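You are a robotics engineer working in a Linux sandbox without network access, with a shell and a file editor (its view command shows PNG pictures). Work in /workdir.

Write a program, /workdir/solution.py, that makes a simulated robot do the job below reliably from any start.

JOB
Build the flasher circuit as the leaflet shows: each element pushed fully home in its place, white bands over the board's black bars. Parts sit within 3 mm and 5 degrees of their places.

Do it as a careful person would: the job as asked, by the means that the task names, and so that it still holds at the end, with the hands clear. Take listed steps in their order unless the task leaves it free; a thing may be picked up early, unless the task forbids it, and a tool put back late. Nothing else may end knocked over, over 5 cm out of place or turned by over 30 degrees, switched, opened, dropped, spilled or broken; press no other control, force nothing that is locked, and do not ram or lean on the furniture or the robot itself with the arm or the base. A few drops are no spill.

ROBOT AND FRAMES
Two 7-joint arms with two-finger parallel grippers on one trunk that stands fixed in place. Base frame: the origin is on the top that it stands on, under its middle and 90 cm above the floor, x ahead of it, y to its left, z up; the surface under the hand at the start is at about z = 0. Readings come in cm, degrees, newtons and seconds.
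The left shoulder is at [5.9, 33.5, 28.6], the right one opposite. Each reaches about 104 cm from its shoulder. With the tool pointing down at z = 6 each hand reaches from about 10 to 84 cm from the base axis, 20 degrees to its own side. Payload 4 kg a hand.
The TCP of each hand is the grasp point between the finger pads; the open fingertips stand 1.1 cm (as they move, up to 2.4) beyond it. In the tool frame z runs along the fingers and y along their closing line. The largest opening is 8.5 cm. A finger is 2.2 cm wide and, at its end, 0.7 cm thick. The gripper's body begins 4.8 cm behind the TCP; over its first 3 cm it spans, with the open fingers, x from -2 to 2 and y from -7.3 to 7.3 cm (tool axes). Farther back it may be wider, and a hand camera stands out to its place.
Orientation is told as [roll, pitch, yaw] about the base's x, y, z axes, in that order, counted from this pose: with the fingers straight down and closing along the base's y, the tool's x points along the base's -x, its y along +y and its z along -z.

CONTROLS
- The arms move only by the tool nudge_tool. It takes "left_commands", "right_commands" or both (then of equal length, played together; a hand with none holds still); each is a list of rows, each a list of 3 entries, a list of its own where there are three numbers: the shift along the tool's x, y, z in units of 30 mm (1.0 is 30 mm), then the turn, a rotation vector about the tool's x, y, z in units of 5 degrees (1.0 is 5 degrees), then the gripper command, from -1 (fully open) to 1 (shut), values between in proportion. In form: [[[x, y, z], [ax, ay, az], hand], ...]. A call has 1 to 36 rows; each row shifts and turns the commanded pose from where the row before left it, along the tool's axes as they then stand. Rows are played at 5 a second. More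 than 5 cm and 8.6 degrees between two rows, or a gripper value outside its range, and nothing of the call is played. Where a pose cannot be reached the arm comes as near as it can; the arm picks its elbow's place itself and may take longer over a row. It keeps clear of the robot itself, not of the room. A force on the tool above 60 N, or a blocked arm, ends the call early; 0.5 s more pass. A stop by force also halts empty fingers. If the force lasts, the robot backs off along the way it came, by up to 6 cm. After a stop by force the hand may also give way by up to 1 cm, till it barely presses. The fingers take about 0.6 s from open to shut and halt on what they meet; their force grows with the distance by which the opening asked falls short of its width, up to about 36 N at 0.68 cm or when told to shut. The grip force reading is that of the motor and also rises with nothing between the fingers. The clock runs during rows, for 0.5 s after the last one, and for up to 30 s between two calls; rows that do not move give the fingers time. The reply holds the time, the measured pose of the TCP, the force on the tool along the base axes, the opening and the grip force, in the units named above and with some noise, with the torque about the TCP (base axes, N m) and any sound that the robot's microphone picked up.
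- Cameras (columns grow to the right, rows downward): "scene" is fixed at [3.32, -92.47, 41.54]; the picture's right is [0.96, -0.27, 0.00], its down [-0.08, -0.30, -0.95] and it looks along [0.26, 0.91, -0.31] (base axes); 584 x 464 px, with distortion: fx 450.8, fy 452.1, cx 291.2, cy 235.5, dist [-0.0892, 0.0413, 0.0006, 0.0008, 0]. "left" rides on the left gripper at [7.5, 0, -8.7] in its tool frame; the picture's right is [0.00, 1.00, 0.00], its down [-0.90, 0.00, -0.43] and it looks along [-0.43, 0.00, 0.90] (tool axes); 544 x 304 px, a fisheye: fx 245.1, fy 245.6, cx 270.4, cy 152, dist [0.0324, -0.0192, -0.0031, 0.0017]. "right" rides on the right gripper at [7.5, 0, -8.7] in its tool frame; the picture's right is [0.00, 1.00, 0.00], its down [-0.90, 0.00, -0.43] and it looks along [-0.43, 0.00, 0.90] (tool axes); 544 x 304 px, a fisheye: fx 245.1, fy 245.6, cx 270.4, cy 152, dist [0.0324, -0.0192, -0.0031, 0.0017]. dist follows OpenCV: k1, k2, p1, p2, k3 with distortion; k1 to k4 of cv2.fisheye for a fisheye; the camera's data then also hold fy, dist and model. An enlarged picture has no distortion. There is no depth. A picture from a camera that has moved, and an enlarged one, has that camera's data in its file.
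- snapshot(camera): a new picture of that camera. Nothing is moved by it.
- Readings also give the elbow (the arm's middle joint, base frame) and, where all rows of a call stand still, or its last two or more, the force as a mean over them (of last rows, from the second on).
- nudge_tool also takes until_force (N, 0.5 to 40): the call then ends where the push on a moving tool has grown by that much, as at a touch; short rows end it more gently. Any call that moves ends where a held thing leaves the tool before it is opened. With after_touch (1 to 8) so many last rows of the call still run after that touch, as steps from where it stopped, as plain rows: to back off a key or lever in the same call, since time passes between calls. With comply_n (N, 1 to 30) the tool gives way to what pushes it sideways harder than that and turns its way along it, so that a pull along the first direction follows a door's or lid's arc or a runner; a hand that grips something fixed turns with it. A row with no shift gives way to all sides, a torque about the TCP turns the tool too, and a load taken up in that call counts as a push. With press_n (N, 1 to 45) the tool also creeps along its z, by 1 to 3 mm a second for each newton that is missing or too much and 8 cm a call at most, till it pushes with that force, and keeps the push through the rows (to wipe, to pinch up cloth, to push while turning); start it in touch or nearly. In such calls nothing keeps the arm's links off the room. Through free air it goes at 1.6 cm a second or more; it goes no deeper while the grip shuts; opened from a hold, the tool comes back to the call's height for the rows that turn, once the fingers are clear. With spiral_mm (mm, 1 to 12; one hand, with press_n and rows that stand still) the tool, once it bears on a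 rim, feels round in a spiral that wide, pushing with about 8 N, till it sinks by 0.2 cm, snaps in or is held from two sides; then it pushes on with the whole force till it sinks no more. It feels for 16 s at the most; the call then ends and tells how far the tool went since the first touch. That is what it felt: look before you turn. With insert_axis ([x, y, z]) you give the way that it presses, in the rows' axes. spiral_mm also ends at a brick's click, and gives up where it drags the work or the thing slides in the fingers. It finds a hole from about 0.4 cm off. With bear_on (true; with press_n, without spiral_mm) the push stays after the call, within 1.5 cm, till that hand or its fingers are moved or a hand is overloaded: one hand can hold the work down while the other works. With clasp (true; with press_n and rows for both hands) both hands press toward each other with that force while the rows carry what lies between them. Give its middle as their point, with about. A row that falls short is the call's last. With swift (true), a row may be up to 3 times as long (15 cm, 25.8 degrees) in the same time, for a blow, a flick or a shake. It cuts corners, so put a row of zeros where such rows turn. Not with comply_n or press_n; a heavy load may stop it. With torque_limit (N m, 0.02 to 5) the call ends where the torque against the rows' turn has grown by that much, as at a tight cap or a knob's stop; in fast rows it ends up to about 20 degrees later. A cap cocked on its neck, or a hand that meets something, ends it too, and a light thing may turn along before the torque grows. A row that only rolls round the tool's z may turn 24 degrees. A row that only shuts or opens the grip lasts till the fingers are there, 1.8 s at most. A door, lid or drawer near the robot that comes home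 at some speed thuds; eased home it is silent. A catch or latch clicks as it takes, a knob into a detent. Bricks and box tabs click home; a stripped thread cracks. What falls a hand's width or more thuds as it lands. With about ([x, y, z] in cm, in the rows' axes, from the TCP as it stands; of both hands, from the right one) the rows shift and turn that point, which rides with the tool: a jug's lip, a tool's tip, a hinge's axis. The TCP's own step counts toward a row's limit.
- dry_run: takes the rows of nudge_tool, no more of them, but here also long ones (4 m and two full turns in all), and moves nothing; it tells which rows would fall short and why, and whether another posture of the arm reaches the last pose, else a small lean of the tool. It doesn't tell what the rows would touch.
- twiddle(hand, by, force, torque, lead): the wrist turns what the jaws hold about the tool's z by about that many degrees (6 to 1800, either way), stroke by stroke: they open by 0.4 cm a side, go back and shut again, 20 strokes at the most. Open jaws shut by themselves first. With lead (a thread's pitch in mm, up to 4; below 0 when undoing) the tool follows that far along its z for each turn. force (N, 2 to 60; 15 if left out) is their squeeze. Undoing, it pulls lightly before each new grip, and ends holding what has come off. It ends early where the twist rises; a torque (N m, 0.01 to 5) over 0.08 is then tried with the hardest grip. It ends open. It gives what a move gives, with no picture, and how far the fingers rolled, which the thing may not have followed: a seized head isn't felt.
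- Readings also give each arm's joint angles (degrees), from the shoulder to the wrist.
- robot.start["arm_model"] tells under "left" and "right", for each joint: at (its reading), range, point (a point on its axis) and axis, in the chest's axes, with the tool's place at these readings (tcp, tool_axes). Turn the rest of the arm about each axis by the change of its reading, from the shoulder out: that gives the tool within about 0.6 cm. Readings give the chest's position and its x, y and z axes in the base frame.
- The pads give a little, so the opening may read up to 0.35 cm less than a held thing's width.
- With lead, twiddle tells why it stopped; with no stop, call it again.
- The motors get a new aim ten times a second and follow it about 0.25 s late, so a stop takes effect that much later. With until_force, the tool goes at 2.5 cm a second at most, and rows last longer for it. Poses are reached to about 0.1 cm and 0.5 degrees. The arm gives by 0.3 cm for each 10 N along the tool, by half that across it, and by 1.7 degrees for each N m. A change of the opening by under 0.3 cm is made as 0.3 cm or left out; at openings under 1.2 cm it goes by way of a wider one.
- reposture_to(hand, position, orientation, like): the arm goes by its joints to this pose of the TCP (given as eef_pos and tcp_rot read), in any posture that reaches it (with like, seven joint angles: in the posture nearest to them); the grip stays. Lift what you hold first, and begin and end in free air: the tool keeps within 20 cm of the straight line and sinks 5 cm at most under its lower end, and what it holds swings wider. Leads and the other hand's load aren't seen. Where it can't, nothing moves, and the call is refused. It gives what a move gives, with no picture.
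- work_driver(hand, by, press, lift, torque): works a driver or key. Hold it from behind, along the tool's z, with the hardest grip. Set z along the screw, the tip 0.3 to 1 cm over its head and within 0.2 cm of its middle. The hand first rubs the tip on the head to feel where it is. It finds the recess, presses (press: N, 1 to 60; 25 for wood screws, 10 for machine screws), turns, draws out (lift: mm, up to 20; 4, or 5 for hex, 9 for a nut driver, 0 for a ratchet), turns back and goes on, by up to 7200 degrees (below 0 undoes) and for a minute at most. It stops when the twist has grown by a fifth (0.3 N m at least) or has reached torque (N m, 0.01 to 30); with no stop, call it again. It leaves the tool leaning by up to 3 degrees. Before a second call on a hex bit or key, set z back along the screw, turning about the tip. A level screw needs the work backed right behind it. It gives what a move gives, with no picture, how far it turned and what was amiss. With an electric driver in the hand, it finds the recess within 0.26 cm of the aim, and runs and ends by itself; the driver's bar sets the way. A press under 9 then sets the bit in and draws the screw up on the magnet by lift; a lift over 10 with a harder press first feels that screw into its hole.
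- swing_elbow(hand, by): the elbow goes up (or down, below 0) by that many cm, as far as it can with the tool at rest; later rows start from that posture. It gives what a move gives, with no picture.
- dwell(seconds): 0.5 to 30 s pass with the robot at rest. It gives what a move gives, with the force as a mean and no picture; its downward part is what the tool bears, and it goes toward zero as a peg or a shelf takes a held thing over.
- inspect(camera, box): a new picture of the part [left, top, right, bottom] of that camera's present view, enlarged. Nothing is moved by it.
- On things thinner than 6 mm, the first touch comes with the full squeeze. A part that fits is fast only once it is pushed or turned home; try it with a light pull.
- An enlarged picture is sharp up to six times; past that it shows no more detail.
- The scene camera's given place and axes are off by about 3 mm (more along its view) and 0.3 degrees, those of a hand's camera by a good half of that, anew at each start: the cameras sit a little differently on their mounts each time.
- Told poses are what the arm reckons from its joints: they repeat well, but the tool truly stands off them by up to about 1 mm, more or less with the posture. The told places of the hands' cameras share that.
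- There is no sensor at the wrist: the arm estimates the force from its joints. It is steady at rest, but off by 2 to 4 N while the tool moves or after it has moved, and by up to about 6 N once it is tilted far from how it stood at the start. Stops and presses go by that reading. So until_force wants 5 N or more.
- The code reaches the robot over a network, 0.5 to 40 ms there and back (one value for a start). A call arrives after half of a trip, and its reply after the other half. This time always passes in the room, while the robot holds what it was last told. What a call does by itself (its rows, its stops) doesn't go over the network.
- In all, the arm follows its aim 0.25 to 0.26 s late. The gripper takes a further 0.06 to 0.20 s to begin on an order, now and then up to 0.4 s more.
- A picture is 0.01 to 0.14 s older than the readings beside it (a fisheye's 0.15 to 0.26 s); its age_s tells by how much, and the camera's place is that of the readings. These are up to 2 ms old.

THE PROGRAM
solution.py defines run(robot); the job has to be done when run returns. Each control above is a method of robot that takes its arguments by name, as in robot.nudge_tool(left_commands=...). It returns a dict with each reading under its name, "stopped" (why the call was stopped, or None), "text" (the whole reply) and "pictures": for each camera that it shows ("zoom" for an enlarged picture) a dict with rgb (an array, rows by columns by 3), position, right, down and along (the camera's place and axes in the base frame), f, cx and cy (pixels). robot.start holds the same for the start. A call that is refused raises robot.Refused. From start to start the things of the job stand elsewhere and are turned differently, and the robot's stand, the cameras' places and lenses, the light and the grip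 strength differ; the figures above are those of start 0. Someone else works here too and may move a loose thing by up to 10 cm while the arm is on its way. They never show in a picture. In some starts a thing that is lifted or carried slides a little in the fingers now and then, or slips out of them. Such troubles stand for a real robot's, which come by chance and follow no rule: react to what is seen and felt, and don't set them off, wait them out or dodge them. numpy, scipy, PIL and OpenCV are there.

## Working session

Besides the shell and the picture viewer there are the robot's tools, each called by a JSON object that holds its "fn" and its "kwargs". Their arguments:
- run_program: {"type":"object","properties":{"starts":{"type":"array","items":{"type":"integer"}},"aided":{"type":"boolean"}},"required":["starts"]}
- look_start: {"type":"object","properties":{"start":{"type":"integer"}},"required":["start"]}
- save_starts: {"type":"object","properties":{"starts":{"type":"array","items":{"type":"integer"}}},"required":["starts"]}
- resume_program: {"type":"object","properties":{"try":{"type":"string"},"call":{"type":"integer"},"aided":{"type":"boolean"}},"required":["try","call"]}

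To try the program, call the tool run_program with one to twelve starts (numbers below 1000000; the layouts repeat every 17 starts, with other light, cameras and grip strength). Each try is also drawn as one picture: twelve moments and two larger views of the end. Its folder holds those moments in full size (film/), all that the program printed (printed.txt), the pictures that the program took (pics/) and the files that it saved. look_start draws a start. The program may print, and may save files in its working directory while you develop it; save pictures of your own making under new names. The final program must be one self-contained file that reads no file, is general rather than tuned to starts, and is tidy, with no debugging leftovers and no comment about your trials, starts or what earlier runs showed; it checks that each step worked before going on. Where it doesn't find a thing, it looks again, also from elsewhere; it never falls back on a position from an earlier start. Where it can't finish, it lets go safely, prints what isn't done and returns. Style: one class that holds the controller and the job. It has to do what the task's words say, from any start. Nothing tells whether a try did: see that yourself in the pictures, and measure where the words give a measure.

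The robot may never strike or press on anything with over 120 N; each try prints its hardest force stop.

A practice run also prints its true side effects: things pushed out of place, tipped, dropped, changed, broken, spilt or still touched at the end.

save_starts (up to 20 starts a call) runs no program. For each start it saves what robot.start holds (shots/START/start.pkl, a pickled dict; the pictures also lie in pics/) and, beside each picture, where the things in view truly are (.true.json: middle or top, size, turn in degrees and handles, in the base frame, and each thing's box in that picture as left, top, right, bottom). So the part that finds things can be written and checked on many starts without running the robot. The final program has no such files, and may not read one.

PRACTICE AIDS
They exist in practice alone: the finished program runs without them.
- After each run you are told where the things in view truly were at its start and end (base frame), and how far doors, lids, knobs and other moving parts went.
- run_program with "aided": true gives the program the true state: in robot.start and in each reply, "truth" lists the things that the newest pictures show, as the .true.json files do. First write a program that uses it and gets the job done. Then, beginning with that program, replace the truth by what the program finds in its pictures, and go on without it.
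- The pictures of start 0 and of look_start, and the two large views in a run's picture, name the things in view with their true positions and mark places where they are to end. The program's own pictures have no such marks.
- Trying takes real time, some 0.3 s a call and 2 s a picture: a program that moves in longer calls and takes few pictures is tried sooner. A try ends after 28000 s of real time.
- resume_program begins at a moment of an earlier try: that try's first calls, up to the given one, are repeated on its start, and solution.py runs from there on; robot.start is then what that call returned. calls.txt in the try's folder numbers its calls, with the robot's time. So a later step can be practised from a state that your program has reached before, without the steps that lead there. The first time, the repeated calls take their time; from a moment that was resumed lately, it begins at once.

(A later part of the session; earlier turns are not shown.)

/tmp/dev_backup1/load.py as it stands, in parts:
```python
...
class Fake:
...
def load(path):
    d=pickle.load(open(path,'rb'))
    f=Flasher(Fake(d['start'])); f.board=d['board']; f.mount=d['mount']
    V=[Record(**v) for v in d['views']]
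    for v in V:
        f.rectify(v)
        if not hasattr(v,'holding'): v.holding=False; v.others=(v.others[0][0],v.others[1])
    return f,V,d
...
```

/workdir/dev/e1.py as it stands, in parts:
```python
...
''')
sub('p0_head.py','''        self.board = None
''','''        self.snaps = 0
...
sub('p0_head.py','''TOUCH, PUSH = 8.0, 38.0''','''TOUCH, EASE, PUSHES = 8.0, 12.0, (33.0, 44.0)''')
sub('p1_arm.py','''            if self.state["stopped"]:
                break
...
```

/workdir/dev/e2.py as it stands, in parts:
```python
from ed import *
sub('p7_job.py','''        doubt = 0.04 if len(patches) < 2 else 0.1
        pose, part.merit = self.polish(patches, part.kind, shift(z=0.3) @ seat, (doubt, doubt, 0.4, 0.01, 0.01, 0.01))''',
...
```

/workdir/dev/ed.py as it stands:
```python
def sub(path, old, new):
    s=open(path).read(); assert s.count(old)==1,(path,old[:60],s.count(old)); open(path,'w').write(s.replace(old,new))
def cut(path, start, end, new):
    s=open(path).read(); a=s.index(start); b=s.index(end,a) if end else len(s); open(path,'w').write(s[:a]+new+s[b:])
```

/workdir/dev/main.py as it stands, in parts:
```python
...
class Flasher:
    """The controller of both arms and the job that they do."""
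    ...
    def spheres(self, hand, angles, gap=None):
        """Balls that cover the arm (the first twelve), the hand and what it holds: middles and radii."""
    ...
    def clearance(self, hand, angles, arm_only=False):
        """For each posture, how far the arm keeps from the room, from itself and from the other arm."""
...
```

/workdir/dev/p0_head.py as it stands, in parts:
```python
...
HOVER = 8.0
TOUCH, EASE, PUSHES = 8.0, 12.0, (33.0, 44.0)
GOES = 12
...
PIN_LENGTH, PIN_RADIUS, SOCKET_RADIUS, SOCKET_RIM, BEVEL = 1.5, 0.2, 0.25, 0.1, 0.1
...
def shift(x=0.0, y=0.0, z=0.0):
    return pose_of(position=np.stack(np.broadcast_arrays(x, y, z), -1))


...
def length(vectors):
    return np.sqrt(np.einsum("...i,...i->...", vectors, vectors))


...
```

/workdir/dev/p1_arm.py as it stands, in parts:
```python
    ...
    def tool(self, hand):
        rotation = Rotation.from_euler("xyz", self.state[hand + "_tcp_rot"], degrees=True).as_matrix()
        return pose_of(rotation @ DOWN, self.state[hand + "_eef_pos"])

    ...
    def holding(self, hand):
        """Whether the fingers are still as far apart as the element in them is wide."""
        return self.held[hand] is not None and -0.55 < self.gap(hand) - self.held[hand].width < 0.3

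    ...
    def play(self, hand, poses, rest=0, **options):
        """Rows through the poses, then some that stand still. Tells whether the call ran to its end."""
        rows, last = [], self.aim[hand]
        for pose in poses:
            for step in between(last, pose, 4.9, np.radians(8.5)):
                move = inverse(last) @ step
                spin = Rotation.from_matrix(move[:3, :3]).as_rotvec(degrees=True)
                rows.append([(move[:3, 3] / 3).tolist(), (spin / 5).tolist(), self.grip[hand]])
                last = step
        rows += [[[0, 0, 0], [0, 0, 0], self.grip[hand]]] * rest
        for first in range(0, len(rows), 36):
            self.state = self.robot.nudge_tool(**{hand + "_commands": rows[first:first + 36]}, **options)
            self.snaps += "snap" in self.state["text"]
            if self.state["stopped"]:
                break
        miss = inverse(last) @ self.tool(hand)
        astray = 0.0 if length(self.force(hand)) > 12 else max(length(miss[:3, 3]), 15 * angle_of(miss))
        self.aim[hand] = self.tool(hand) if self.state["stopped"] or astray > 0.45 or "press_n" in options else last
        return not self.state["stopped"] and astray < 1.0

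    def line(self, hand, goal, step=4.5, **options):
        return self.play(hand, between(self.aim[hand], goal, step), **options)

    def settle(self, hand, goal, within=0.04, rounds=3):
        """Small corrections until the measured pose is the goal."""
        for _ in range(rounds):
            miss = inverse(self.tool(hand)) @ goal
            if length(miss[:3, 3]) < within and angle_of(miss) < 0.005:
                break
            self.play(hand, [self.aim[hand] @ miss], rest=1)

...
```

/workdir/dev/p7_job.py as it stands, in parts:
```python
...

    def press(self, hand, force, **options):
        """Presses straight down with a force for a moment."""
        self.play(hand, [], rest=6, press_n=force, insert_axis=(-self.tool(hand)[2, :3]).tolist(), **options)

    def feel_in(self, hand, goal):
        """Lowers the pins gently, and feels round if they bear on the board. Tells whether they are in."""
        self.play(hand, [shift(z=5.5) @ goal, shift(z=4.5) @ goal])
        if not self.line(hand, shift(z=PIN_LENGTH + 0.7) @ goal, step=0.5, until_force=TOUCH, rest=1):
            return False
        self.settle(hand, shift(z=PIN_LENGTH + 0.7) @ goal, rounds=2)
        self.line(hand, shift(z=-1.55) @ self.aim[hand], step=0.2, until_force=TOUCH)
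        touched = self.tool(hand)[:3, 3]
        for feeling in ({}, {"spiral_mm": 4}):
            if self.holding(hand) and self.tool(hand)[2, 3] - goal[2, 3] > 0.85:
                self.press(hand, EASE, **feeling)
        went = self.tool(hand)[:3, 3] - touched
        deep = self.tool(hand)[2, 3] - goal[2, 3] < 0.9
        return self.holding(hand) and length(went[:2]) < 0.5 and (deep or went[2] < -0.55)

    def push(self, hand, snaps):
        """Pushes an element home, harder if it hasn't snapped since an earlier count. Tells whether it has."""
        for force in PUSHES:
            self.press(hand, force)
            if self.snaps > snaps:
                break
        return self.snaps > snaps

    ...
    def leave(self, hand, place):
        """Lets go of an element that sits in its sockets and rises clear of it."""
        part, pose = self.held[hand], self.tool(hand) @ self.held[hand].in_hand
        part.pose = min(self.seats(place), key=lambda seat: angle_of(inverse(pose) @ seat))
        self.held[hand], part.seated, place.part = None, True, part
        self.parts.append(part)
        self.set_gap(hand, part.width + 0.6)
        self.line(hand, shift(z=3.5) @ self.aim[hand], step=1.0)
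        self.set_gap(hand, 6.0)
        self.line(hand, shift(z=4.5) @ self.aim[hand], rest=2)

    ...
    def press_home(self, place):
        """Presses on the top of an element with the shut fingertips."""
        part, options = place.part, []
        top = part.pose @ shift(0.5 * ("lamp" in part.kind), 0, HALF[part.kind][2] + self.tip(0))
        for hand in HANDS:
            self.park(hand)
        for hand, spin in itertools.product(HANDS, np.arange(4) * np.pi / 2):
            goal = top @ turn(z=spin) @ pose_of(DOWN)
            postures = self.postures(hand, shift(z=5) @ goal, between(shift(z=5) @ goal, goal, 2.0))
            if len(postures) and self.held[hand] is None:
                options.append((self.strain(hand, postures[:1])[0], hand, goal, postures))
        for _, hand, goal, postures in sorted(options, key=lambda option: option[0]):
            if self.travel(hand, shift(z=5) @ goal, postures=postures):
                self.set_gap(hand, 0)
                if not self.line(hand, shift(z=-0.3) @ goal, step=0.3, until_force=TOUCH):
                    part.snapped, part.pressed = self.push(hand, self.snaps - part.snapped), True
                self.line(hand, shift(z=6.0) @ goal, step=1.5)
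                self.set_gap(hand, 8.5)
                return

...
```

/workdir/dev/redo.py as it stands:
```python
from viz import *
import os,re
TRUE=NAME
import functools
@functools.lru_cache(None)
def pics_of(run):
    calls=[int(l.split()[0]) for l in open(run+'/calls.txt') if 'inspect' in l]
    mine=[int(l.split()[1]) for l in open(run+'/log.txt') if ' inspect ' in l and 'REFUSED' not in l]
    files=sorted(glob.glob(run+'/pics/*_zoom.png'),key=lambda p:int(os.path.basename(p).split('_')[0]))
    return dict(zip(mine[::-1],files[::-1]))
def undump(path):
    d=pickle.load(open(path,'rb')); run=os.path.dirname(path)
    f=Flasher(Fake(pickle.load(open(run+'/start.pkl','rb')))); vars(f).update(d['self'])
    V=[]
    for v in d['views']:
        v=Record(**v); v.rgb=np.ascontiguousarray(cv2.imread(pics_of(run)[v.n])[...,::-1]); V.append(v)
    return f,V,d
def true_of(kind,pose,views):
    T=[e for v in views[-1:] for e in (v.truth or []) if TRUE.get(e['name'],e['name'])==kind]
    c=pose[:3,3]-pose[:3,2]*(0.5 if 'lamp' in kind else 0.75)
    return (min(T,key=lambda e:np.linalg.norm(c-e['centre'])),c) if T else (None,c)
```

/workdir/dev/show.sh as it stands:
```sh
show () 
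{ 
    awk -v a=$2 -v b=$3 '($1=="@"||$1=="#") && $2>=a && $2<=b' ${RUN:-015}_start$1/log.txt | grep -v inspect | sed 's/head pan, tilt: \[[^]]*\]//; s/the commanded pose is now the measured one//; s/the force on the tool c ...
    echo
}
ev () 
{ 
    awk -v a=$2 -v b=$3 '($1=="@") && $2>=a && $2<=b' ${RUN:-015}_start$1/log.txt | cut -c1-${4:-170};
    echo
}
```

```bash
cd /workdir/dev; python - <<'E'
import numpy as np
np.set_printoptions(precision=2,suppress=True,linewidth=200)
R=np.load('/tmp/plays.npy')
print('err qerr spare1..7 |j6| |j2| n start call fine')
for r in R[np.argsort(-R[:,0])][:32]: print(r)
E
```

```text
err qerr spare1..7 |j6| |j2| n start call fine
[16.57  0.51  1.39  1.3   1.91  0.2   2.54  0.33  0.23  1.46  0.02 25.   52.   20.    1.  ]
[16.32  0.51  1.38  1.3   1.92  0.2   2.53  0.34  0.23  1.45  0.02 25.   58.   20.    1.  ]
[12.95  0.4   1.4   1.3   1.93  0.2   2.53  0.34  0.23  1.45  0.02 25.   38.   20.    1.  ]
[ 12.81   0.45   1.72   1.6    2.3    0.16   1.39   1.19   0.27   0.32   0.51  15.    65.   246.     1.  ]
[  4.3    0.22   2.82   1.58   1.98   0.1    2.86   1.2    0.07   0.66   0.52   8.    63.   363.     1.  ]
[  4.07   0.72   1.36   2.02   2.39   0.37   2.78   0.37   0.41   1.09   0.02  13.    65.   648.     1.  ]
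[  4.06   0.21   1.62   1.59   2.88   0.41   2.97   0.94   1.08   0.76   0.26  18.    57.   255.     1.  ]
[  2.9    0.17   2.89   1.6    2.63   0.71   2.75   1.16   0.09   0.8    0.5    3.    57.   812.     1.  ]
[  2.8    0.14   1.28   1.69   2.44   0.16   2.87   0.71   0.07   1.15   0.01   7.    57.   264.     1.  ]
[  2.71   0.43   2.04   2.01   2.75   0.31   2.97   0.37   0.12   1.03   0.04  16.    52.   793.     1.  ]
[  2.58   0.18   2.25   1.68   2.45   0.17   2.     1.26   2.16   0.31   0.15   7.    51.   444.     1.  ]
[  2.54   0.14   2.95   1.58   2.64   0.75   2.76   1.15   0.1    0.81   0.52   3.    51.   854.     1.  ]
[  2.39   0.19   2.27   1.74   2.65   0.22   2.57   0.66   0.87   0.79   0.01   5.    51.   788.     1.  ]
[  2.29   0.22   2.35   1.87   2.44   0.27   2.56   0.36   0.84   0.32   0.23  14.    51.   213.     1.  ]
[  2.26   0.13   2.86   1.6    2.63   0.7    2.75   1.18   0.1    0.79   0.5    3.    65.   819.     1.  ]
[  2.13   0.3    1.09   1.76   2.34   0.42   2.71   0.37   0.45   0.67   0.17  15.    57.   716.     1.  ]
[  1.98   0.06   2.14   1.29   2.62   0.97   2.81   0.38   1.16   1.27   0.16  24.    59.   313.     1.  ]
[  1.75   0.05   1.7    1.41   2.42   1.19   2.71   0.37   2.21   1.15   0.17  15.    60.   172.     1.  ]
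[  1.7    0.08   1.69   1.29   2.59   0.16   1.42   0.88   1.84   0.5    0.52  16.    59.   594.     1.  ]
[  1.7    0.11   2.02   1.61   2.65   0.39   2.74   0.48   0.85   0.96   0.07   5.    65.   692.     1.  ]
[  1.67   0.1    2.71   1.78   2.61   0.12   1.77   0.38   1.96   0.78   0.17  10.    60.   770.     1.  ]
[  1.56   0.1    2.81   1.78   2.74   0.11   1.74   0.38   1.92   0.83   0.16  10.    51.   188.     1.  ]
[  1.55   0.09   1.39   1.66   2.72   0.24   2.61   1.32   0.51   0.51   0.24   7.    38.   191.     1.  ]
[  1.51   0.04   2.23   1.6    2.22   0.92   2.87   0.35   0.79   0.94   0.24  25.    56.   361.     1.  ]
[  1.45   0.08   2.41   1.38   2.46   0.16   1.42   1.     0.3    0.44   0.3   14.    56.   790.     1.  ]
[  1.45   0.1    1.97   1.3    2.66   0.17   1.52   0.85   2.03   0.5    0.45  12.    60.   614.     1.  ]
[  1.44   0.19   2.15   2.03   2.78   0.23   2.71   0.83   0.15   1.02   0.     9.    66.   195.     1.  ]
[  1.39   0.08   1.69   1.48   2.67   0.15   1.42   1.1    1.85   0.55   0.5   15.    51.   300.     1.  ]
[  1.35   0.04   2.17   1.21   2.72   1.11   2.74   0.95   2.72   1.04   0.95  12.    58.   409.     1.  ]
[  1.35   0.22   2.57   2.03   2.56   0.4    2.56   0.38   2.81   0.55   0.13   6.    56.   148.     1.  ]
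[  1.32   0.06   2.28   1.15   2.33   0.16   1.39   0.73   0.26   0.34   0.59  13.    65.   363.     1.  ]
[  1.31   0.08   2.63   1.62   2.7    0.22   1.8    0.35   1.83   1.01   0.26  12.    65.   626.     1.  ]
```

```bash
cd /workdir/runs; export RUN=016; . ../dev/show.sh; f(){ show $1 $2 $3 420 | sed -E 's/\[ *-?[0-9]+( +-?[0-9]+){6}\]//' | cut -c1-290; }; f 51 117 123; grep -n "plug_in True False" 016_*/log.txt; n=$(grep "plug_in True False" 016_start38/log.txt | cut -d' ' -f2); f 38 $((n-12)) $((n+22)); n=$(grep "plug_in True False" 016_start52/log.txt | cut -d' ' -f2); f 52 $((n-11)) $((n))
```

```text
  # 117 nud l 6 {'press_n': 33.0} t193.2 [29.87, 1.44, 5.69] [-0.2, -0.9, -179.8] F [-5.6, 5.9, 33.9] gap 3.58  heard: snap
  # 118 nud l 1  t195.0 [29.87, 1.45, 5.69] [-0.2, -0.8, -179.9] F [-0.3, 1.0, -0.5] gap 4.16  
  # 119 nud l 4  t196.3 [29.86, 1.51, 7.73] [-0.2, -0.8, -179.9] F [0.7, 2.0, 0.2] gap 4.16  
  # 120 nud l 1  t197.3 [29.86, 1.5, 7.73] [-0.2, -0.8, -179.9] F [0.6, 2.0, 0.2] gap 5.95  
  # 121 nud l 3  t198.4 [29.87, 1.52, 12.23] [-0.1, -0.8, -179.9] F [0.4, 1.1, 0.7] gap 5.95  
@ 121 t198 plug_in True True
@ 122 t198 socket [ 0.04 -0.08 -0.  ]
@ 122 t198 judge home m 0.99 h 0.02 turn 1.20 err [ 0.   -0.03  0.  ] tilt 0/0
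  # 123 nud l 14  t201.8 [43.94, 30.51, 41.99] [0.0, -0.1, -179.7] F [-0.3, 1.8, -0.4] gap 5.95  
@ 123 t202 FILL 1 transistor cpu 25
@ 123 t202 plan [16.79 19.87  2.75] right plug cost 0.2 open 5.0 lean 0

016_start38/log.txt:108:@ 97 t176 plug_in True False
016_start52/log.txt:198:@ 163 t284 plug_in True False
  # 85 nud r 2  t143.6 [29.57, 1.55, 10.21] [0.0, 0.3, -0.1] F [-0.2, 1.0, 0.4] gap 3.63  
  # 86 nud r 6 {'until_force': 8.0} t145.3 [29.64, 1.57, 7.89] [0.0, 0.3, -0.2] F [0.2, 0.3, 0.6] gap 3.63  
  # 87 nud r 2  t146.2 [29.66, 1.59, 7.92] [0.0, 0.3, 0.3] F [0.0, 0.9, 1.1] gap 3.63  
  # 88 nud r 2  t147.1 [29.66, 1.6, 7.9] [0.1, 0.8, 0.3] F [-0.6, 0.8, 0.7] gap 3.63  
  # 89 nud r 8 {'until_force': 8.0} t149.4 [29.65, 1.52, 6.89] [0.1, 0.7, 0.1] F [-2.1, 0.0, 1.3] gap 3.63  stopped in row 8 (right hand): the force on the tool changed by as much as was asked; the commanded pose now lies on the row's line, as far along as the tool got
  # 90 nud r 6 {'press_n': 12.0} t151.1 [29.65, 1.54, 6.66] [-0.1, 0.6, -0.1] F [-2.4, -2.3, 10.5] gap 3.59  
  # 91 nud r 6 {'press_n': 12.0, 'spiral_mm': 4} t167.8 [29.5, 1.37, 6.19] [1.4, -0.7, 1.8] F [11.7, 2.0, 9.2] gap 3.63  the right tool went since the first touch: [-0.18, -0.16, -0.46]
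@ 91 t168 feel_in True spiral h 0.48
  # 92 nud r 6 {'press_n': 33.0} t169.5 [29.47, 1.37, 6.18] [1.4, -1.0, 1.8] F [8.8, -1.7, 31.8] gap 3.63  
  # 93 nud r 6 {'press_n': 44.0} t171.2 [29.32, 1.43, 5.64] [1.2, -0.6, 1.9] F [5.4, -4.1, 41.2] gap 3.63  
  # 94 nud r 1  t173.0 [29.33, 1.43, 5.66] [1.2, -0.4, 2.0] F [0.0, 0.2, 1.9] gap 4.2  
  # 95 nud r 4  t174.3 [28.59, 1.07, 7.31] [1.1, 0.6, 3.5] F [-0.7, 0.6, 1.6] gap 4.2  
  # 96 nud r 1  t175.4 [28.63, 1.14, 7.3] [1.1, 0.6, 3.5] F [-1.2, 1.3, 1.4] gap 6.01  
  # 97 nud r 3  t176.5 [28.65, 1.17, 11.8] [1.1, 0.6, 3.5] F [0.7, 0.3, 0.7] gap 6.01  
@ 97 t176 plug_in True False
@ 98 t176 socket [-0.06  0.11 -0.  ]
@ 98 t176 judge high m 1.24 h 0.48 turn 1.30 err [ 0.16  0.07 -0.6 ] tilt 0/2
  # 99 nud r 27  t182.6 [43.87, -43.37, 42.05] [0.2, 0.0, 179.8] F [0.1, 0.0, 0.3] gap 6.01  
  # 100 nud l 14  t185.9 [27.32, 1.13, 13.49] [-1.5, -8.7, -179.5] F [1.8, -0.1, -0.5] gap 8.53  
  # 102 nud l 12  t188.9 [23.81, -0.52, 11.61] [20.4, 10.1, -131.1] F [1.1, -0.4, -0.7] gap 8.53  
  # 104 nud l 11  t191.7 [24.2, -1.55, 11.64] [-20.2, 10.2, 176.5] F [0.3, 0.0, -2.4] gap 8.53  
@ 105 t192 socket [-0.13 -0.09 -0.  ]
@ 105 t192 socket [-0.15 -0.07 -0.  ]
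@ 105 t192 socket [-0.1  -0.11 -0.  ]
@ 105 t192 judge high m 1.15 h 0.51 turn 1.36 err [ 0.16  0.07 -0.6 ] tilt 0/2
  # 106 nud l 15  t195.4 [43.92, 30.49, 42.02] [0.0, 0.3, -179.8] F [0.6, -1.3, -0.2] gap 8.53  
  # 107 nud l 15  t199.0 [29.74, 1.35, 12.37] [-0.2, -0.2, 90.1] F [0.8, 1.1, -1.2] gap 8.53  
  # 108 nud l 1  t200.5 [29.75, 1.39, 12.37] [-0.1, 0.0, 90.0] F [-1.9, 1.1, -0.8] gap 0.0  
  # 109 nud l 18 {'until_force': 8.0} t204.5 [29.81, 1.32, 7.99] [-0.1, 0.0, 90.0] F [0.5, 1.4, -0.1] gap 0.0  stopped in row 17 (left hand): the force on the tool changed by as much as was asked; the commanded pose now lies on the row's line, as far along as the tool got
  # 110 nud l 6 {'press_n': 33.0} t206.2 [29.78, 1.36, 7.38] [-0.3, 0.0, 90.0] F [-3.0, 5.6, 32.9] gap 0.0  heard: snap
  # 111 nud l 5  t207.7 [29.81, 1.5, 11.94] [0.3, -0.1, 90.5] F [0.9, 1.2, -2.4] gap 0.0  
  # 112 nud l 1  t209.2 [29.82, 1.49, 11.92] [0.3, -0.1, 90.5] F [1.0, 1.2, -2.2] gap 8.48  
  # 113 nud l 9  t211.6 [28.73, 6.59, 12.38] [18.1, 2.9, 135.5] F [-0.9, 0.7, -1.7] gap 8.48  
  # 115 nud l 15  t215.2 [30.96, 6.65, 12.33] [-18.9, 3.4, 43.5] F [2.7, 0.7, -1.6] gap 8.48  
  # 117 nud l 10  t217.8 [31.24, 4.19, 13.4] [8.8, -6.6, 88.7] F [1.4, 1.4, -2.6] gap 8.48  
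@ 118 t218 socket [-0.1  -0.12 -0.  ]
@ 118 t218 socket [-0.12 -0.16 -0.  ]
@ 118 t218 socket [-0.1  -0.16 -0.  ]
@ 118 t218 judge home m 1.18 h -0.07 turn 1.40 err [0.16 0.07 0.  ] tilt 0/0
  # 119 nud l 15  t221.5 [44.08, 30.4, 41.94] [0.1, 0.0, 179.8] F [0.4, 0.9, -1.2] gap 8.48  
@ 119 t222 FILL 1 transistor cpu 24
@ 119 t222 plan [ 59.77 -36.79   2.75] right plug cost 0.1 open 5.0 lean 0

  # 152 nud r 6 {'until_force': 8.0} t252.7 [33.84, -3.64, 7.98] [0.4, -0.8, 89.7] F [-1.3, -2.2, 0.4] gap 1.72  
  # 153 nud r 2  t253.6 [33.91, -3.69, 8.12] [-0.1, -0.7, 89.7] F [-1.9, -2.3, 0.8] gap 1.72  
  # 154 nud r 2  t254.5 [33.82, -3.57, 8.01] [-0.2, -1.1, 90.2] F [-1.7, -1.5, 0.4] gap 1.72  
  # 155 nud r 8 {'until_force': 8.0} t256.5 [33.91, -3.63, 7.16] [-0.1, -0.9, 90.1] F [-1.9, -1.6, 1.2] gap 1.72  stopped in row 8 (right hand): the force on the tool changed by as much as was asked; the commanded pose now lies on the row's line, as far along as the tool got
  # 156 nud r 6 {'press_n': 12.0} t258.3 [33.88, -3.66, 6.83] [0.1, -0.8, 90.0] F [-2.3, -3.4, 7.4] gap 1.68  
  # 157 nud r 6 {'press_n': 12.0, 'spiral_mm': 4} t275.0 [33.88, -3.61, 6.34] [-0.2, -0.1, 87.6] F [-1.9, -14.1, 11.7] gap 1.72  the right tool went since the first touch: [0.03, 0.06, -0.5]
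@ 157 t275 feel_in True spiral h 0.50
  # 158 nud r 6 {'press_n': 33.0} t276.7 [33.89, -3.58, 6.31] [-0.2, -0.2, 87.5] F [-5.4, -16.4, 31.5] gap 1.72  
  # 159 nud r 6 {'press_n': 44.0} t278.4 [33.93, -3.24, 5.56] [0.0, -0.9, 87.6] F [-6.4, -13.5, 37.1] gap 1.76  
  # 160 nud r 1  t280.2 [33.94, -3.25, 5.55] [0.0, -0.9, 87.6] F [-1.3, -1.4, 1.0] gap 2.28  
  # 161 nud r 4  t281.5 [33.87, -2.9, 7.47] [-0.1, -1.0, 86.1] F [-0.2, -1.7, -0.2] gap 2.28  
  # 162 nud r 1  t282.6 [33.83, -2.99, 7.45] [-0.1, -1.0, 86.1] F [-0.1, -1.3, 0.3] gap 6.0  
  # 163 nud r 3  t283.8 [33.91, -2.98, 11.95] [-0.1, -1.0, 86.1] F [-0.5, -2.0, -0.7] gap 6.0  
@ 163 t284 plug_in True False
```

```bash
cd /workdir; cp solution.py /tmp/sol_016.py; grep -n "press" runs/016_start38/calls.txt | head -5; sed -n 88,94p runs/016_start38/calls.txt | cut -c1-160; cat > solution.py <<'E'
import numpy as np, re
def run(robot):
    h='right'
    def P(tag,r):
        print(tag,r['time'],r[h+'_eef_pos'],r[h+'_tcp_rot'],r[h+'_wrist_force'],r[h+'_moment'],r[h+'_finger_gap'],r['stopped'],[l for l in r['text'].split('\n') if not re.match(r'(left_|right_|time|chest|right joints|left joints|head)', l)]); return r
    r=P('start',robot.start)
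    r=P('dwell',robot.dwell(seconds=0.5))
    r=P('zero',robot.nudge_tool(right_commands=[[[0,0,0],[0,0,0],1]]*2))
    try: r=P('rep',robot.reposture_to(hand=h,position=r[h+'_eef_pos'],orientation=r[h+'_tcp_rot'],like=r[h+'_joint angles']))
    except robot.Refused as e: print(e)
    try: r=P('rep',robot.reposture_to(hand=h,position=r[h+'_eef_pos'],orientation=r[h+'_tcp_rot'],like=r[h+'_joint angles']))
    except robot.Refused as e: print(e)
    r=P('press',robot.nudge_tool(right_commands=[[[0,0,0],[0,0,0],1]]*6,press_n=33))
    r=P('dwell',robot.dwell(seconds=0.5))
    r=P('zero',robot.nudge_tool(right_commands=[[[0,0,0],[0,0,0],1]]*2))
    r=P('open',robot.nudge_tool(right_commands=[[[0,0,0],[0,0,0],0]]))
    r=P('zero',robot.nudge_tool(right_commands=[[[0,0,0],[0,0,0],0]]*2))
    r=P('up',robot.nudge_tool(right_commands=[[[0,0,-1],[0,0,0],0]]+[[[0,0,0],[0,0,0],0]]*2))
E
```

```text
88 147.1 s nudge_tool
89 149.4 s nudge_tool
90 151.1 s nudge_tool
91 167.8 s nudge_tool
92 169.5 s nudge_tool
93 171.2 s nudge_tool
94 173.0 s nudge_tool
```

{"fn": "resume_program", "kwargs": {"try": "016_start38", "call": 91}}

```text
start 38: the program ran to its end; ended at 179 s after 10 calls; force stops 0; side effects: none; picture: runs/017_start38/film.png
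truly, at the start (base frame, cm): plug-in transistor middle [20.8, 26.3, 2.0], turned 176.0 degrees; plug-in transistor middle [59.7, -36.8, 2.0], turned -93.0 degrees; plug-in capacitor middle [35.2, 29.0, 0.9], turned -42.0 degrees; plug-in capacitor middle [18.7, -24.9, 0.9], turned -105.0 degrees; yellow resistor middle [60.3, 22.4, 0.9], turned 152.0 degrees; yellow resistor middle [31.2, -36.6, 0.9], turned 82.0 degrees; blue resistor middle [13.1, 4.9, 0.9], turned 108.0 degrees; blue resistor middle [50.1, -21.1, 0.9], turned -148.0 degrees; red lamp module middle [18.2, -11.6, 0.9], turned -74.0 degrees; green lamp module middle [5.7, -19.7, 0.9], turned -33.0 degrees; bridging plug middle [38.0, -36.6, 0.9], turned -1.0 degrees; bridging plug middle [11.3, -10.9, 0.9], turned 101.0 degrees; bridging plug middle [17.6, 12.8, 0.9], turned -17.0 degrees; plug-in fuse middle [53.1, 25.2, 0.9], turned 31.0 degrees; plug-in diode middle [21.6, -30.8, 0.9], turned -168.0 degrees; plug-in switch middle [50.3, 1.5, 0.9], turned 121.0 degrees
truly, at the end (base frame, cm): plug-in transistor middle [29.6, 1.4, 3.0], turned -90.0 degrees; plug-in transistor middle [59.7, -36.8, 2.0], turned -93.0 degrees; plug-in capacitor middle [35.2, 29.0, 0.9], turned -42.0 degrees; plug-in capacitor middle [18.7, -24.9, 0.9], turned -105.0 degrees; yellow resistor middle [60.3, 22.4, 0.9], turned 152.0 degrees; yellow resistor middle [31.2, -36.6, 0.9], turned 82.0 degrees; blue resistor middle [13.1, 4.9, 0.9], turned 108.0 degrees; blue resistor middle [50.1, -21.1, 0.9], turned -148.0 degrees; red lamp module middle [18.2, -11.6, 0.9], turned -74.0 degrees; green lamp module middle [5.7, -19.7, 0.9], turned -33.0 degrees; bridging plug middle [38.0, -36.6, 0.9], turned -1.0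 degrees; bridging plug middle [11.3, -10.9, 0.9], turned 101.0 degrees; bridging plug middle [17.6, 12.8, 0.9], turned -17.0 degrees; plug-in fuse middle [53.1, 25.2, 0.9], turned 31.0 degrees; plug-in diode middle [21.6, -30.8, 0.9], turned -168.0 degrees; plug-in switch middle [50.3, 1.5, 0.9], turned 121.0 degrees
start 167.8 [29.49, 1.39, 6.18] [1.4, -0.7, 1.8] [11.7, 2.0, 9.2] [-0.16, -0.61, -0.68] 3.63 None ['the right tool went since the first touch: [-0.18, -0.16, -0.46]']
dwell 168.8 [29.48, 1.39, 6.18] [1.4, -0.7, 1.8] [11.6, 2.2, 9.2] [-0.25, -0.61, -0.69] 3.63 None []
zero 169.7 [29.48, 1.39, 6.18] [1.4, -0.7, 1.8] [11.7, 2.3, 9.1] [-0.25, -0.61, -0.69] 3.63 None []
rep 170.5 [29.48, 1.39, 6.19] [1.3, -0.7, 1.5] [-0.5, -0.1, 1.8] [-0.15, -0.23, -0.21] 3.63 None []
rep 171.2 [29.48, 1.39, 6.19] [1.3, -0.7, 1.5] [-0.8, 0.2, 1.5] [-0.14, -0.23, -0.23] 3.63 None []
press 172.9 [29.52, 1.46, 5.62] [0.9, -0.8, 1.4] [-3.1, -5.4, 31.2] [-0.57, 0.23, -0.27] 3.59 None ['heard: snap']
dwell 173.9 [29.52, 1.47, 5.62] [0.9, -0.8, 1.4] [-3.2, -5.4, 31.2] [-0.58, 0.21, -0.28] 3.59 None []
zero 174.8 [29.52, 1.47, 5.62] [0.9, -0.8, 1.4] [-3.1, -5.5, 31.2] [-0.55, 0.2, -0.27] 3.59 None []
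open 176.6 [29.53, 1.46, 5.61] [0.9, -0.8, 1.3] [0.6, 0.0, 0.1] [-0.1, 0.05, 0.16] 4.28 None []
zero 177.5 [29.53, 1.46, 5.62] [0.9, -0.8, 1.3] [0.6, 0.0, 0.2] [-0.11, 0.05, 0.16] 4.28 None []
up 178.6 [29.45, 1.36, 7.29] [1.3, -0.9, 1.3] [0.8, 0.7, 0.4] [-0.05, 0.23, 0.07] 4.28 None []
```

```bash
cd /workdir; cat > solution.py <<'E'
import numpy as np, re
def run(robot):
    h='right'
    def P(tag,r):
        print(tag,r['time'],r[h+'_eef_pos'],r[h+'_tcp_rot'],r[h+'_wrist_force'],r[h+'_moment'],r[h+'_finger_gap'],r[h+'_elbow'],r['stopped'],[l for l in r['text'].split('\n') if not re.match(r'(left_|right_|time|chest|right joints|left joints|head)', l)]); return r
    r=P('start',robot.start)
    for by in (0,0.1,0.5,1):
        try: r=P('swing %s'%by,robot.swing_elbow(hand=h,by=by)); break
        except robot.Refused as e: print(by,e)
    r=P('zero',robot.nudge_tool(right_commands=[[[0,0,0],[0,0,0],1]]*2))
    r=P('comply',robot.nudge_tool(right_commands=[[[0,0,0],[0,0,0],1]]*6,comply_n=4))
    r=P('press',robot.nudge_tool(right_commands=[[[0,0,0],[0,0,0],1]]*6,press_n=33))
    r=P('press',robot.nudge_tool(right_commands=[[[0,0,0],[0,0,0],1]]*4,press_n=4))
    r=P('open',robot.nudge_tool(right_commands=[[[0,0,0],[0,0,0],0]]))
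    r=P('up',robot.nudge_tool(right_commands=[[[0,0,-1],[0,0,0],0]]+[[[0,0,0],[0,0,0],0]]*2))
E
```

```text
(no output)
```

{"fn": "resume_program", "kwargs": {"try": "016_start38", "call": 91}}

```text
start 38: the program ran to its end; ended at 177 s after 7 calls; force stops 0; side effects: none; picture: runs/018_start38/film.png
truly, at the start (base frame, cm): plug-in transistor middle [20.8, 26.3, 2.0], turned 176.0 degrees; plug-in transistor middle [59.7, -36.8, 2.0], turned -93.0 degrees; plug-in capacitor middle [35.2, 29.0, 0.9], turned -42.0 degrees; plug-in capacitor middle [18.7, -24.9, 0.9], turned -105.0 degrees; yellow resistor middle [60.3, 22.4, 0.9], turned 152.0 degrees; yellow resistor middle [31.2, -36.6, 0.9], turned 82.0 degrees; blue resistor middle [13.1, 4.9, 0.9], turned 108.0 degrees; blue resistor middle [50.1, -21.1, 0.9], turned -148.0 degrees; red lamp module middle [18.2, -11.6, 0.9], turned -74.0 degrees; green lamp module middle [5.7, -19.7, 0.9], turned -33.0 degrees; bridging plug middle [38.0, -36.6, 0.9], turned -1.0 degrees; bridging plug middle [11.3, -10.9, 0.9], turned 101.0 degrees; bridging plug middle [17.6, 12.8, 0.9], turned -17.0 degrees; plug-in fuse middle [53.1, 25.2, 0.9], turned 31.0 degrees; plug-in diode middle [21.6, -30.8, 0.9], turned -168.0 degrees; plug-in switch middle [50.3, 1.5, 0.9], turned 121.0 degrees
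truly, at the end (base frame, cm): plug-in transistor middle [29.3, 1.4, 3.6], turned -89.0 degrees; plug-in transistor middle [59.7, -36.8, 2.0], turned -93.0 degrees; plug-in capacitor middle [35.2, 29.0, 0.9], turned -42.0 degrees; plug-in capacitor middle [18.7, -24.9, 0.9], turned -105.0 degrees; yellow resistor middle [60.3, 22.4, 0.9], turned 152.0 degrees; yellow resistor middle [31.2, -36.6, 0.9], turned 82.0 degrees; blue resistor middle [13.1, 4.9, 0.9], turned 108.0 degrees; blue resistor middle [50.1, -21.1, 0.9], turned -148.0 degrees; red lamp module middle [18.2, -11.6, 0.9], turned -74.0 degrees; bridging plug middle [38.0, -36.6, 0.9], turned -1.0 degrees; bridging plug middle [11.3, -10.9, 0.9], turned 101.0 degrees; bridging plug middle [17.6, 12.8, 0.9], turned -17.0 degrees; plug-in fuse middle [53.1, 25.2, 0.9], turned 31.0 degrees; plug-in diode middle [21.6, -30.8, 0.9], turned -168.0 degrees; plug-in switch middle [50.3, 1.5, 0.9], turned 121.0 degrees; plug-in circuit board middle [34.5, -6.5, 1.2], turned -89.0 degrees
start 167.8 [29.49, 1.39, 6.18] [1.4, -0.7, 1.8] [11.7, 2.0, 9.2] [-0.16, -0.61, -0.68] 3.63 [30.27, -20.3, 60.61] None ['the right tool went since the first touch: [-0.18, -0.16, -0.46]']
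swing 0 168.6 [29.48, 1.39, 6.18] [1.4, -0.7, 1.8] [11.6, 1.9, 9.4] [-0.15, -0.63, -0.67] 3.63 [30.27, -20.3, 60.61] None []
zero 169.5 [29.48, 1.39, 6.18] [1.4, -0.7, 1.8] [11.7, 1.9, 9.3] [-0.13, -0.6, -0.67] 3.63 [30.2, -20.32, 60.6] None []
comply 171.2 [29.48, 1.39, 6.18] [1.4, -0.7, 1.8] [11.4, 2.3, 9.4] [-0.38, -0.69, -0.68] 3.63 [30.2, -20.32, 60.6] None []
press 172.9 [29.46, 1.4, 6.17] [1.2, -0.9, 1.8] [8.1, -3.1, 32.4] [-0.44, -0.56, -0.7] 3.63 [30.19, -20.19, 60.6] None []
press 174.2 [29.21, 1.32, 6.24] [1.3, -0.5, 2.3] [8.0, 1.8, 2.4] [-0.09, -0.56, -0.33] 3.63 [30.19, -20.29, 60.61] None []
open 176.0 [29.21, 1.33, 6.24] [1.2, -0.5, 2.5] [0.4, 1.4, 0.4] [-0.21, -0.02, 0.18] 4.28 [30.3, -20.28, 60.61] None []
up 177.1 [28.59, 1.09, 8.96] [1.1, 0.6, 3.5] [-1.5, -0.1, -0.1] [0.03, -0.24, 0.04] 4.28 [29.71, -22.21, 61.71] None []
```

```bash
cd /workdir/dev; cat > e3.py <<'E'
from ed import *
sub('p0_head.py','''TOUCH, EASE, PUSHES = 8.0, 12.0, (33.0, 44.0)''','''TOUCH, EASE, PUSHES = 8.0, 18.0, (33.0, 44.0)
GIVE = 0.044''')
cut('p7_job.py','    def press(','    def push(','''    def press(self, hand, force, **options):
        """Presses straight down with a force, which leaves the aim below the tool by what the arm gives."""
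        self.play(hand, [], rest=8, press_n=force, insert_axis=(-self.tool(hand)[2, :3]).tolist(), **options)
        self.aim[hand] = shift(z=0.0 if self.state["stopped"] else -GIVE * force) @ self.tool(hand)

    def feel_in(self, hand, goal):
        """Lowers the pins gently, and feels round if they bear on the board. Tells whether they are in."""
        self.play(hand, [shift(z=5.5) @ goal, shift(z=4.5) @ goal])
        if not self.line(hand, shift(z=PIN_LENGTH + 0.7) @ goal, step=0.5, until_force=TOUCH, rest=1):
            return False
        self.settle(hand, shift(z=PIN_LENGTH + 0.7) @ goal, rounds=2)
        self.line(hand, shift(z=-1.55) @ self.aim[hand], step=0.2, until_force=TOUCH)
        touched = self.tool(hand)[:3, 3]
        for force, feeling in ((EASE, {}), (12, {"spiral_mm": 4})):
            if not self.holding(hand):
                break
            self.press(hand, force, **feeling)
            went = self.tool(hand)[:3, 3] - touched
            if self.tool(hand)[2, 3] - goal[2, 3] < 0.9 or went[2] < -0.55:
                return self.holding(hand) and length(went[:2]) < 0.5
        return False

''')
sub('p7_job.py','''        self.line(hand, shift(z=3.5) @ self.aim[hand], step=1.0)
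''','''        self.line(hand, shift(z=3.7) @ self.tool(hand), step=2.0)
''')
sub('p7_job.py','''self.line(hand, shift(z=6.0) @ goal, step=1.5)''','''self.line(hand, shift(z=6.0) @ goal, step=2.0)''')
sub('p1_arm.py','''self.state["stopped"] or astray > 0.45 or "press_n" in options else last''','''self.state["stopped"] or astray > 0.45 else last''')
E
python e3.py; ./build.sh; cd ../runs; grep -h " rep " 01[345]_*/log.txt | grep -E "\[[^]]*(1[67][0-9])\] *$" | head -5 | cut -c1-200; . ../dev/show.sh; RUN=015; show 65 243 247; show 52 18 21
```

```text
  # 2002 rep r 0  t3735.7 [21.05, -18.08, 23.7] [17.0, 7.9, 2.4] F [0.1, 2.4, -0.3] gap 5.4 [ 55 -11  32 132 -15  59 166] 
  # 936 rep r 0  t1628.2 [32.73, 0.4, 8.74] [0.6, 44.9, -179.0] F [1.9, -3.0, -3.8] gap 1.72 [  80   39   -2  128   86   46 -161] 
  # 1183 rep l 0  t2109.4 [21.33, 39.94, 25.16] [-2.2, -5.9, 45.1] F [1.4, -0.9, -1.1] gap 3.08 [ -76  -27  -27  133  -16   66 -168] 
  # 1219 rep l 0  t2183.1 [22.48, 38.98, 25.11] [-0.2, -5.9, 45.2] F [0.6, -0.9, -1.7] gap 3.4 [ -82  -29  -36  132  -19   68 -169] 
  # 1285 rep l 0  t2323.5 [20.13, 28.77, 22.09] [10.4, 25.3, -85.4] F [-0.4, -0.3, -2.4] gap 3.4 [  41   -4  -19  136   20   68 -162] 
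  # 243 nud r 5 {'until_force': 30} t409.9 [24.71, 7.03, 8.04] [-0.2, 0.0, -132.9] F [1.9, -1.7, -0.4] gap 3.6 [ 75  35  16 106 -14  41  -4] 
  # 244 nud r 3  t411.0 [24.65, 6.99, 13.07] [-0.2, -0.1, -132.9] F [1.6, -1.0, 0.2] gap 3.6 [ 76  30  17 103 -12  49  -7] 
@ 244 t411 grab True 3.6
  # 245 nud l 1  t412.1 [43.97, 50.59, 42.04] [0.1, 0.0, -179.8] F [2.1, -0.1, 0.6] gap 3.27 [ 0 16 36 70 -9 98 34] 
  # 246 nud r 17  t416.4 [31.97, -1.27, 14.22] [-0.5, 45.0, -90.1] F [0.9, -0.4, 3.2] gap 3.6 [-25  50 -69 135 -75  -5 141] 
  # 247 nud l 16  t420.1 [31.96, 7.08, 20.15] [45.0, -0.3, -179.8] F [-0.4, 0.1, -1.5] gap 3.27 [ 17  15  10 136 -70  51  50] 

  # 20 nud r 27  t38.1 [21.34, -34.76, 31.03] [0.0, 24.4, 179.5] F [-1.8, -0.7, -0.4] gap 8.52 [ 66 -49   8 133  27  83 -61] 
```

```bash
cd /workdir/dev; python - <<'E'
import numpy as np
np.set_printoptions(precision=2,suppress=True,linewidth=200)
R=np.load('/tmp/plays.npy')
for name,c in (('s7',8),('s4',5),('s6',7),('s1',2),('s5',6),('j6',9)):
  for lo,hi in ((0,.1),(.1,.15),(.15,.2),(.2,.25),(.25,.3),(.3,.35),(.35,.45),(.45,.6),(.6,9)):
    m=(R[:,c]>=lo)&(R[:,c]<hi)
    if name!='s7': m&=R[:,8]>.3
    if m.any(): print(name,lo,hi,m.sum(),'long',(m&(R[:,11]>9)).sum(),np.percentile(R[m,0],[50,90,100]))
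E
cd ../runs; grep -n "hardest\|leant" -r 014_start39 --include=*.txt | head; grep -n "stopped" 014_start39/log.txt | grep -v "by as much as\|it sank" | cut -c1-330 | head
```

```text
s7 0 0.1 9 long 3 [0.55 3.18 4.3 ]
s7 0.1 0.15 18 long 9 [0.21 2.34 2.71]
s7 0.15 0.2 18 long 12 [0.23 0.5  0.51]
s7 0.2 0.25 33 long 17 [ 0.2   1.07 16.57]
s7 0.25 0.3 41 long 18 [ 0.2   0.53 12.81]
s7 0.3 0.35 118 long 21 [0.11 0.32 1.08]
s7 0.35 0.45 94 long 51 [0.21 0.41 4.07]
s7 0.45 0.6 116 long 57 [0.18 0.37 2.13]
s7 0.6 9 3628 long 1323 [0.18 0.43 4.06]
s4 0 0.1 38 long 13 [0.16 0.42 0.92]
s4 0.1 0.15 427 long 162 [0.15 0.44 1.67]
s4 0.15 0.2 690 long 408 [0.2  0.52 2.58]
s4 0.2 0.25 169 long 74 [0.18 0.5  2.39]
s4 0.25 0.3 158 long 46 [0.19 0.42 2.29]
s4 0.3 0.35 176 long 58 [0.21 0.4  1.16]
s4 0.35 0.45 280 long 88 [0.2  0.44 4.07]
s4 0.45 0.6 400 long 117 [0.17 0.39 1.16]
s4 0.6 9 1618 long 486 [0.16 0.4  1.98]
s6 0.15 0.2 3 long 3 [0.27 0.48 0.54]
s6 0.3 0.35 146 long 114 [0.22 0.41 1.31]
s6 0.35 0.45 1087 long 891 [0.22 0.53 4.07]
s6 0.45 0.6 145 long 16 [0.12 0.37 1.7 ]
s6 0.6 9 2575 long 428 [0.16 0.39 4.06]
s1 0.6 9 3956 long 1452 [0.18 0.43 4.07]
s5 0.6 9 3956 long 1452 [0.18 0.43 4.07]
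j6 0 0.1 7 long 3 [0.27 0.65 1.03]
j6 0.1 0.15 7 long 2 [0.16 0.43 0.64]
j6 0.15 0.2 7 long 2 [0.13 0.46 0.69]
j6 0.2 0.25 15 long 2 [0.27 0.33 0.48]
j6 0.25 0.3 39 long 3 [0.16 0.31 0.58]
j6 0.3 0.35 51 long 12 [0.23 0.56 2.58]
j6 0.35 0.45 184 long 42 [0.18 0.44 1.22]
j6 0.45 0.6 517 long 118 [0.17 0.4  1.7 ]
j6 0.6 9 3129 long 1268 [0.17 0.42 4.07]
014_start39/log.txt:49:  # 49 rep l 0  t65.0 [16.37, 37.04, 33.98] [-6.3, -4.9, -179.3] F [0.1, -0.4, -0.5] gap 8.5 [ 76 -39  28 120  17 103 -52] the left upper arm leant on something, up to 53 N | hardest press of base, trunk or arm so far: 53 N
014_start39/log.txt:50:  # 50 nud l 3  t66.2 [16.38, 37.03, 33.98] [-6.3, -4.9, -179.3] F [0.1, -0.5, -0.7] gap 8.5 [ 76 -39  28 120  17 103 -52] the left upper arm leant on something, up to 54 N | hardest press of base, trunk or arm so far: 54 N
014_start39/log.txt:53:  # 53 rep l 0  t67.2 [16.37, 37.06, 34.01] [-6.4, -5.0, -179.4] F [0.3, -0.2, -1.6] gap 8.5 [ 76 -39  28 120  17 104 -52] the left upper arm leant on something, up to 65 N | hardest press of base, trunk or arm so far: 65 N | stops so far: 1 | stopped (left hand): the arm was blocked (upper arm on something outside); the commanded pose is now the measured one
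014_start39/log.txt:54:  # 54 nud l 4  t68.5 [16.37, 37.05, 34.01] [-6.3, -5.0, -179.4] F [0.1, -0.1, -1.7] gap 8.5 [ 76 -39  28 120  17 104 -52] the left upper arm leant on something, up to 8 N | hardest press of base, trunk or arm so far: 65 N | stops so far: 1
014_start39/log.txt:56:  # 55 rep l 0  t70.5 [35.21, 24.9, 45.13] [14.3, 7.4, -162.7] F [-0.3, 0.5, -0.5] gap 8.5 [ 64 -17  39  93   5  86 -41] the left upper arm leant on something, up to 6 N | hardest press of base, trunk or arm so far: 65 N | stops so far: 1
014_start39/log.txt:57:  # 56 rep l 0  t73.8 [40.3, 37.13, 34.01] [-5.5, -4.5, -179.2] F [-1.3, -1.4, -1.7] gap 8.5 [ 8  8 12 92  4 84  3] hardest press of base, trunk or arm so far: 65 N | stops so far: 1
014_start39/log.txt:58:  # 57 nud l 3  t74.9 [40.31, 37.1, 34.03] [-5.5, -4.4, -179.3] F [-1.2, -1.4, -1.7] gap 8.5 [ 8  8 12 92  4 84  3] hardest press of base, trunk or arm so far: 65 N | stops so far: 1
014_start39/log.txt:61:  # 60 nud l 6  t76.8 [45.32, 37.42, 31.02] [-5.9, 24.3, 177.7] F [0.1, -0.4, -1.5] gap 8.5 [  7  -4  11 115   6  44   1] hardest press of base, trunk or arm so far: 65 N | stops so far: 1
014_start39/log.txt:64:  # 63 nud l 9  t79.2 [40.3, 12.34, 33.94] [-0.2, -4.8, -179.9] F [-1.0, -0.6, 0.0] gap 8.5 [ 26  16  -4  82  -1  86 -30] hardest press of base, trunk or arm so far: 65 N | stops so far: 1
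014_start39/log.txt:67:  # 66 nud l 7  t81.2 [45.29, 12.38, 30.93] [0.2, 24.6, -179.6] F [0.5, -1.4, -3.1] gap 8.5 [ 34   6  -4 105  20  51 -48] hardest press of base, trunk or arm so far: 65 N | stops so far: 1
53:  # 53 rep l 0  t67.2 [16.37, 37.06, 34.01] [-6.4, -5.0, -179.4] F [0.3, -0.2, -1.6] gap 8.5 [ 76 -39  28 120  17 104 -52] the left upper arm leant on something, up to 65 N | hardest press of base, trunk or arm so far: 65 N | stops so far: 1 | stopped (left hand): the arm was blocked (upper arm on something outside); the comm
```

```bash
cd /workdir/dev; cat > t28.py <<'E'
from redo import *
run='../runs/014_start39'
f=Flasher(Fake(pickle.load(open(run+'/start.pkl','rb'))))
q=np.radians([76,-39,28,120,17,104,-52]); m,r=f.spheres('left',q); print(np.c_[m[0],r][:12]); print('wall',f.wall,f.clearance('left',q))
d=pickle.load(open(sorted(glob.glob(run+'/fill_*'))[0],'rb'))['self']; print(d['wall'],d['board'][:3,3])
for run in sorted(glob.glob('../runs/015_*')):
    f=Flasher(Fake(pickle.load(open(run+'/start.pkl','rb'))))
    d=pickle.load(open(sorted(glob.glob(run+'/fill_*'))[0],'rb'))['self']; print(run,round(f.wall,1),round(d['wall'],1),d['board'][:3,3],np.degrees(np.arctan2(d['board'][1,0],d['board'][0,0])).round(1), f.arm['left'].points[1])
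E
OMP_NUM_THREADS=1 python t28.py
```

```text
[[ 4.64 40.76 38.46  5.5 ]
 [ 3.07 47.14 46.68  5.5 ]
 [ 1.5  53.51 54.9   6.  ]
 [ 0.24 58.61 61.48  7.  ]
 [ 4.95 52.36 62.25  6.  ]
 [ 9.65 46.1  63.03  5.  ]
 [14.35 39.85 63.8   5.  ]
 [19.05 33.6  64.58  5.8 ]
 [18.48 34.27 58.78  4.8 ]
 [17.91 34.95 52.99  4.4 ]
 [22.59 37.54 49.57  3.5 ]
 [22.57 33.17 49.06  3.5 ]]
wall 60.48327603783927 [-5.13]
66.38327603783927 [34.62  8.5   2.4 ]
../runs/015_start38 46.0 48.5 [34.78 -6.53  2.4 ] 0.1 [ 5.98 33.54 28.58]
../runs/015_start51 46.0 48.0 [34.72 -6.52  2.4 ] 0.1 [ 5.86 33.51 28.57]
../runs/015_start52 46.0 48.5 [34.69 -6.5   2.4 ] -0.0 [ 5.99 33.54 28.58]
../runs/015_start56 55.5 63.4 [34.71  8.43  2.4 ] 0.1 [ 6.03 33.54 28.59]
../runs/015_start57 60.2 68.5 [34.67 13.5   2.4 ] 0.1 [ 6.02 33.55 28.57]
../runs/015_start58 46.0 48.5 [34.69 -6.49  2.4 ] -0.1 [ 5.92 33.51 28.57]
../runs/015_start59 59.7 68.4 [34.66 13.41  2.4 ] 0.1 [ 5.98 33.53 28.58]
../runs/015_start60 46.0 48.4 [34.69 -6.56  2.4 ] 0.1 [ 5.99 33.54 28.58]
../runs/015_start63 66.2 68.0 [34.7  13.46  2.4 ] -0.2 [ 5.9  33.53 28.58]
../runs/015_start64 51.8 53.4 [29.8  -1.56  2.4 ] -0.1 [ 5.71 33.43 28.57]
../runs/015_start65 52.2 68.6 [34.68 13.55  2.4 ] 0.1 [ 6.25 33.48 28.58]
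../runs/015_start66 47.9 48.5 [34.71 -6.46  2.4 ] -0.1 [ 5.72 33.45 28.59]
```

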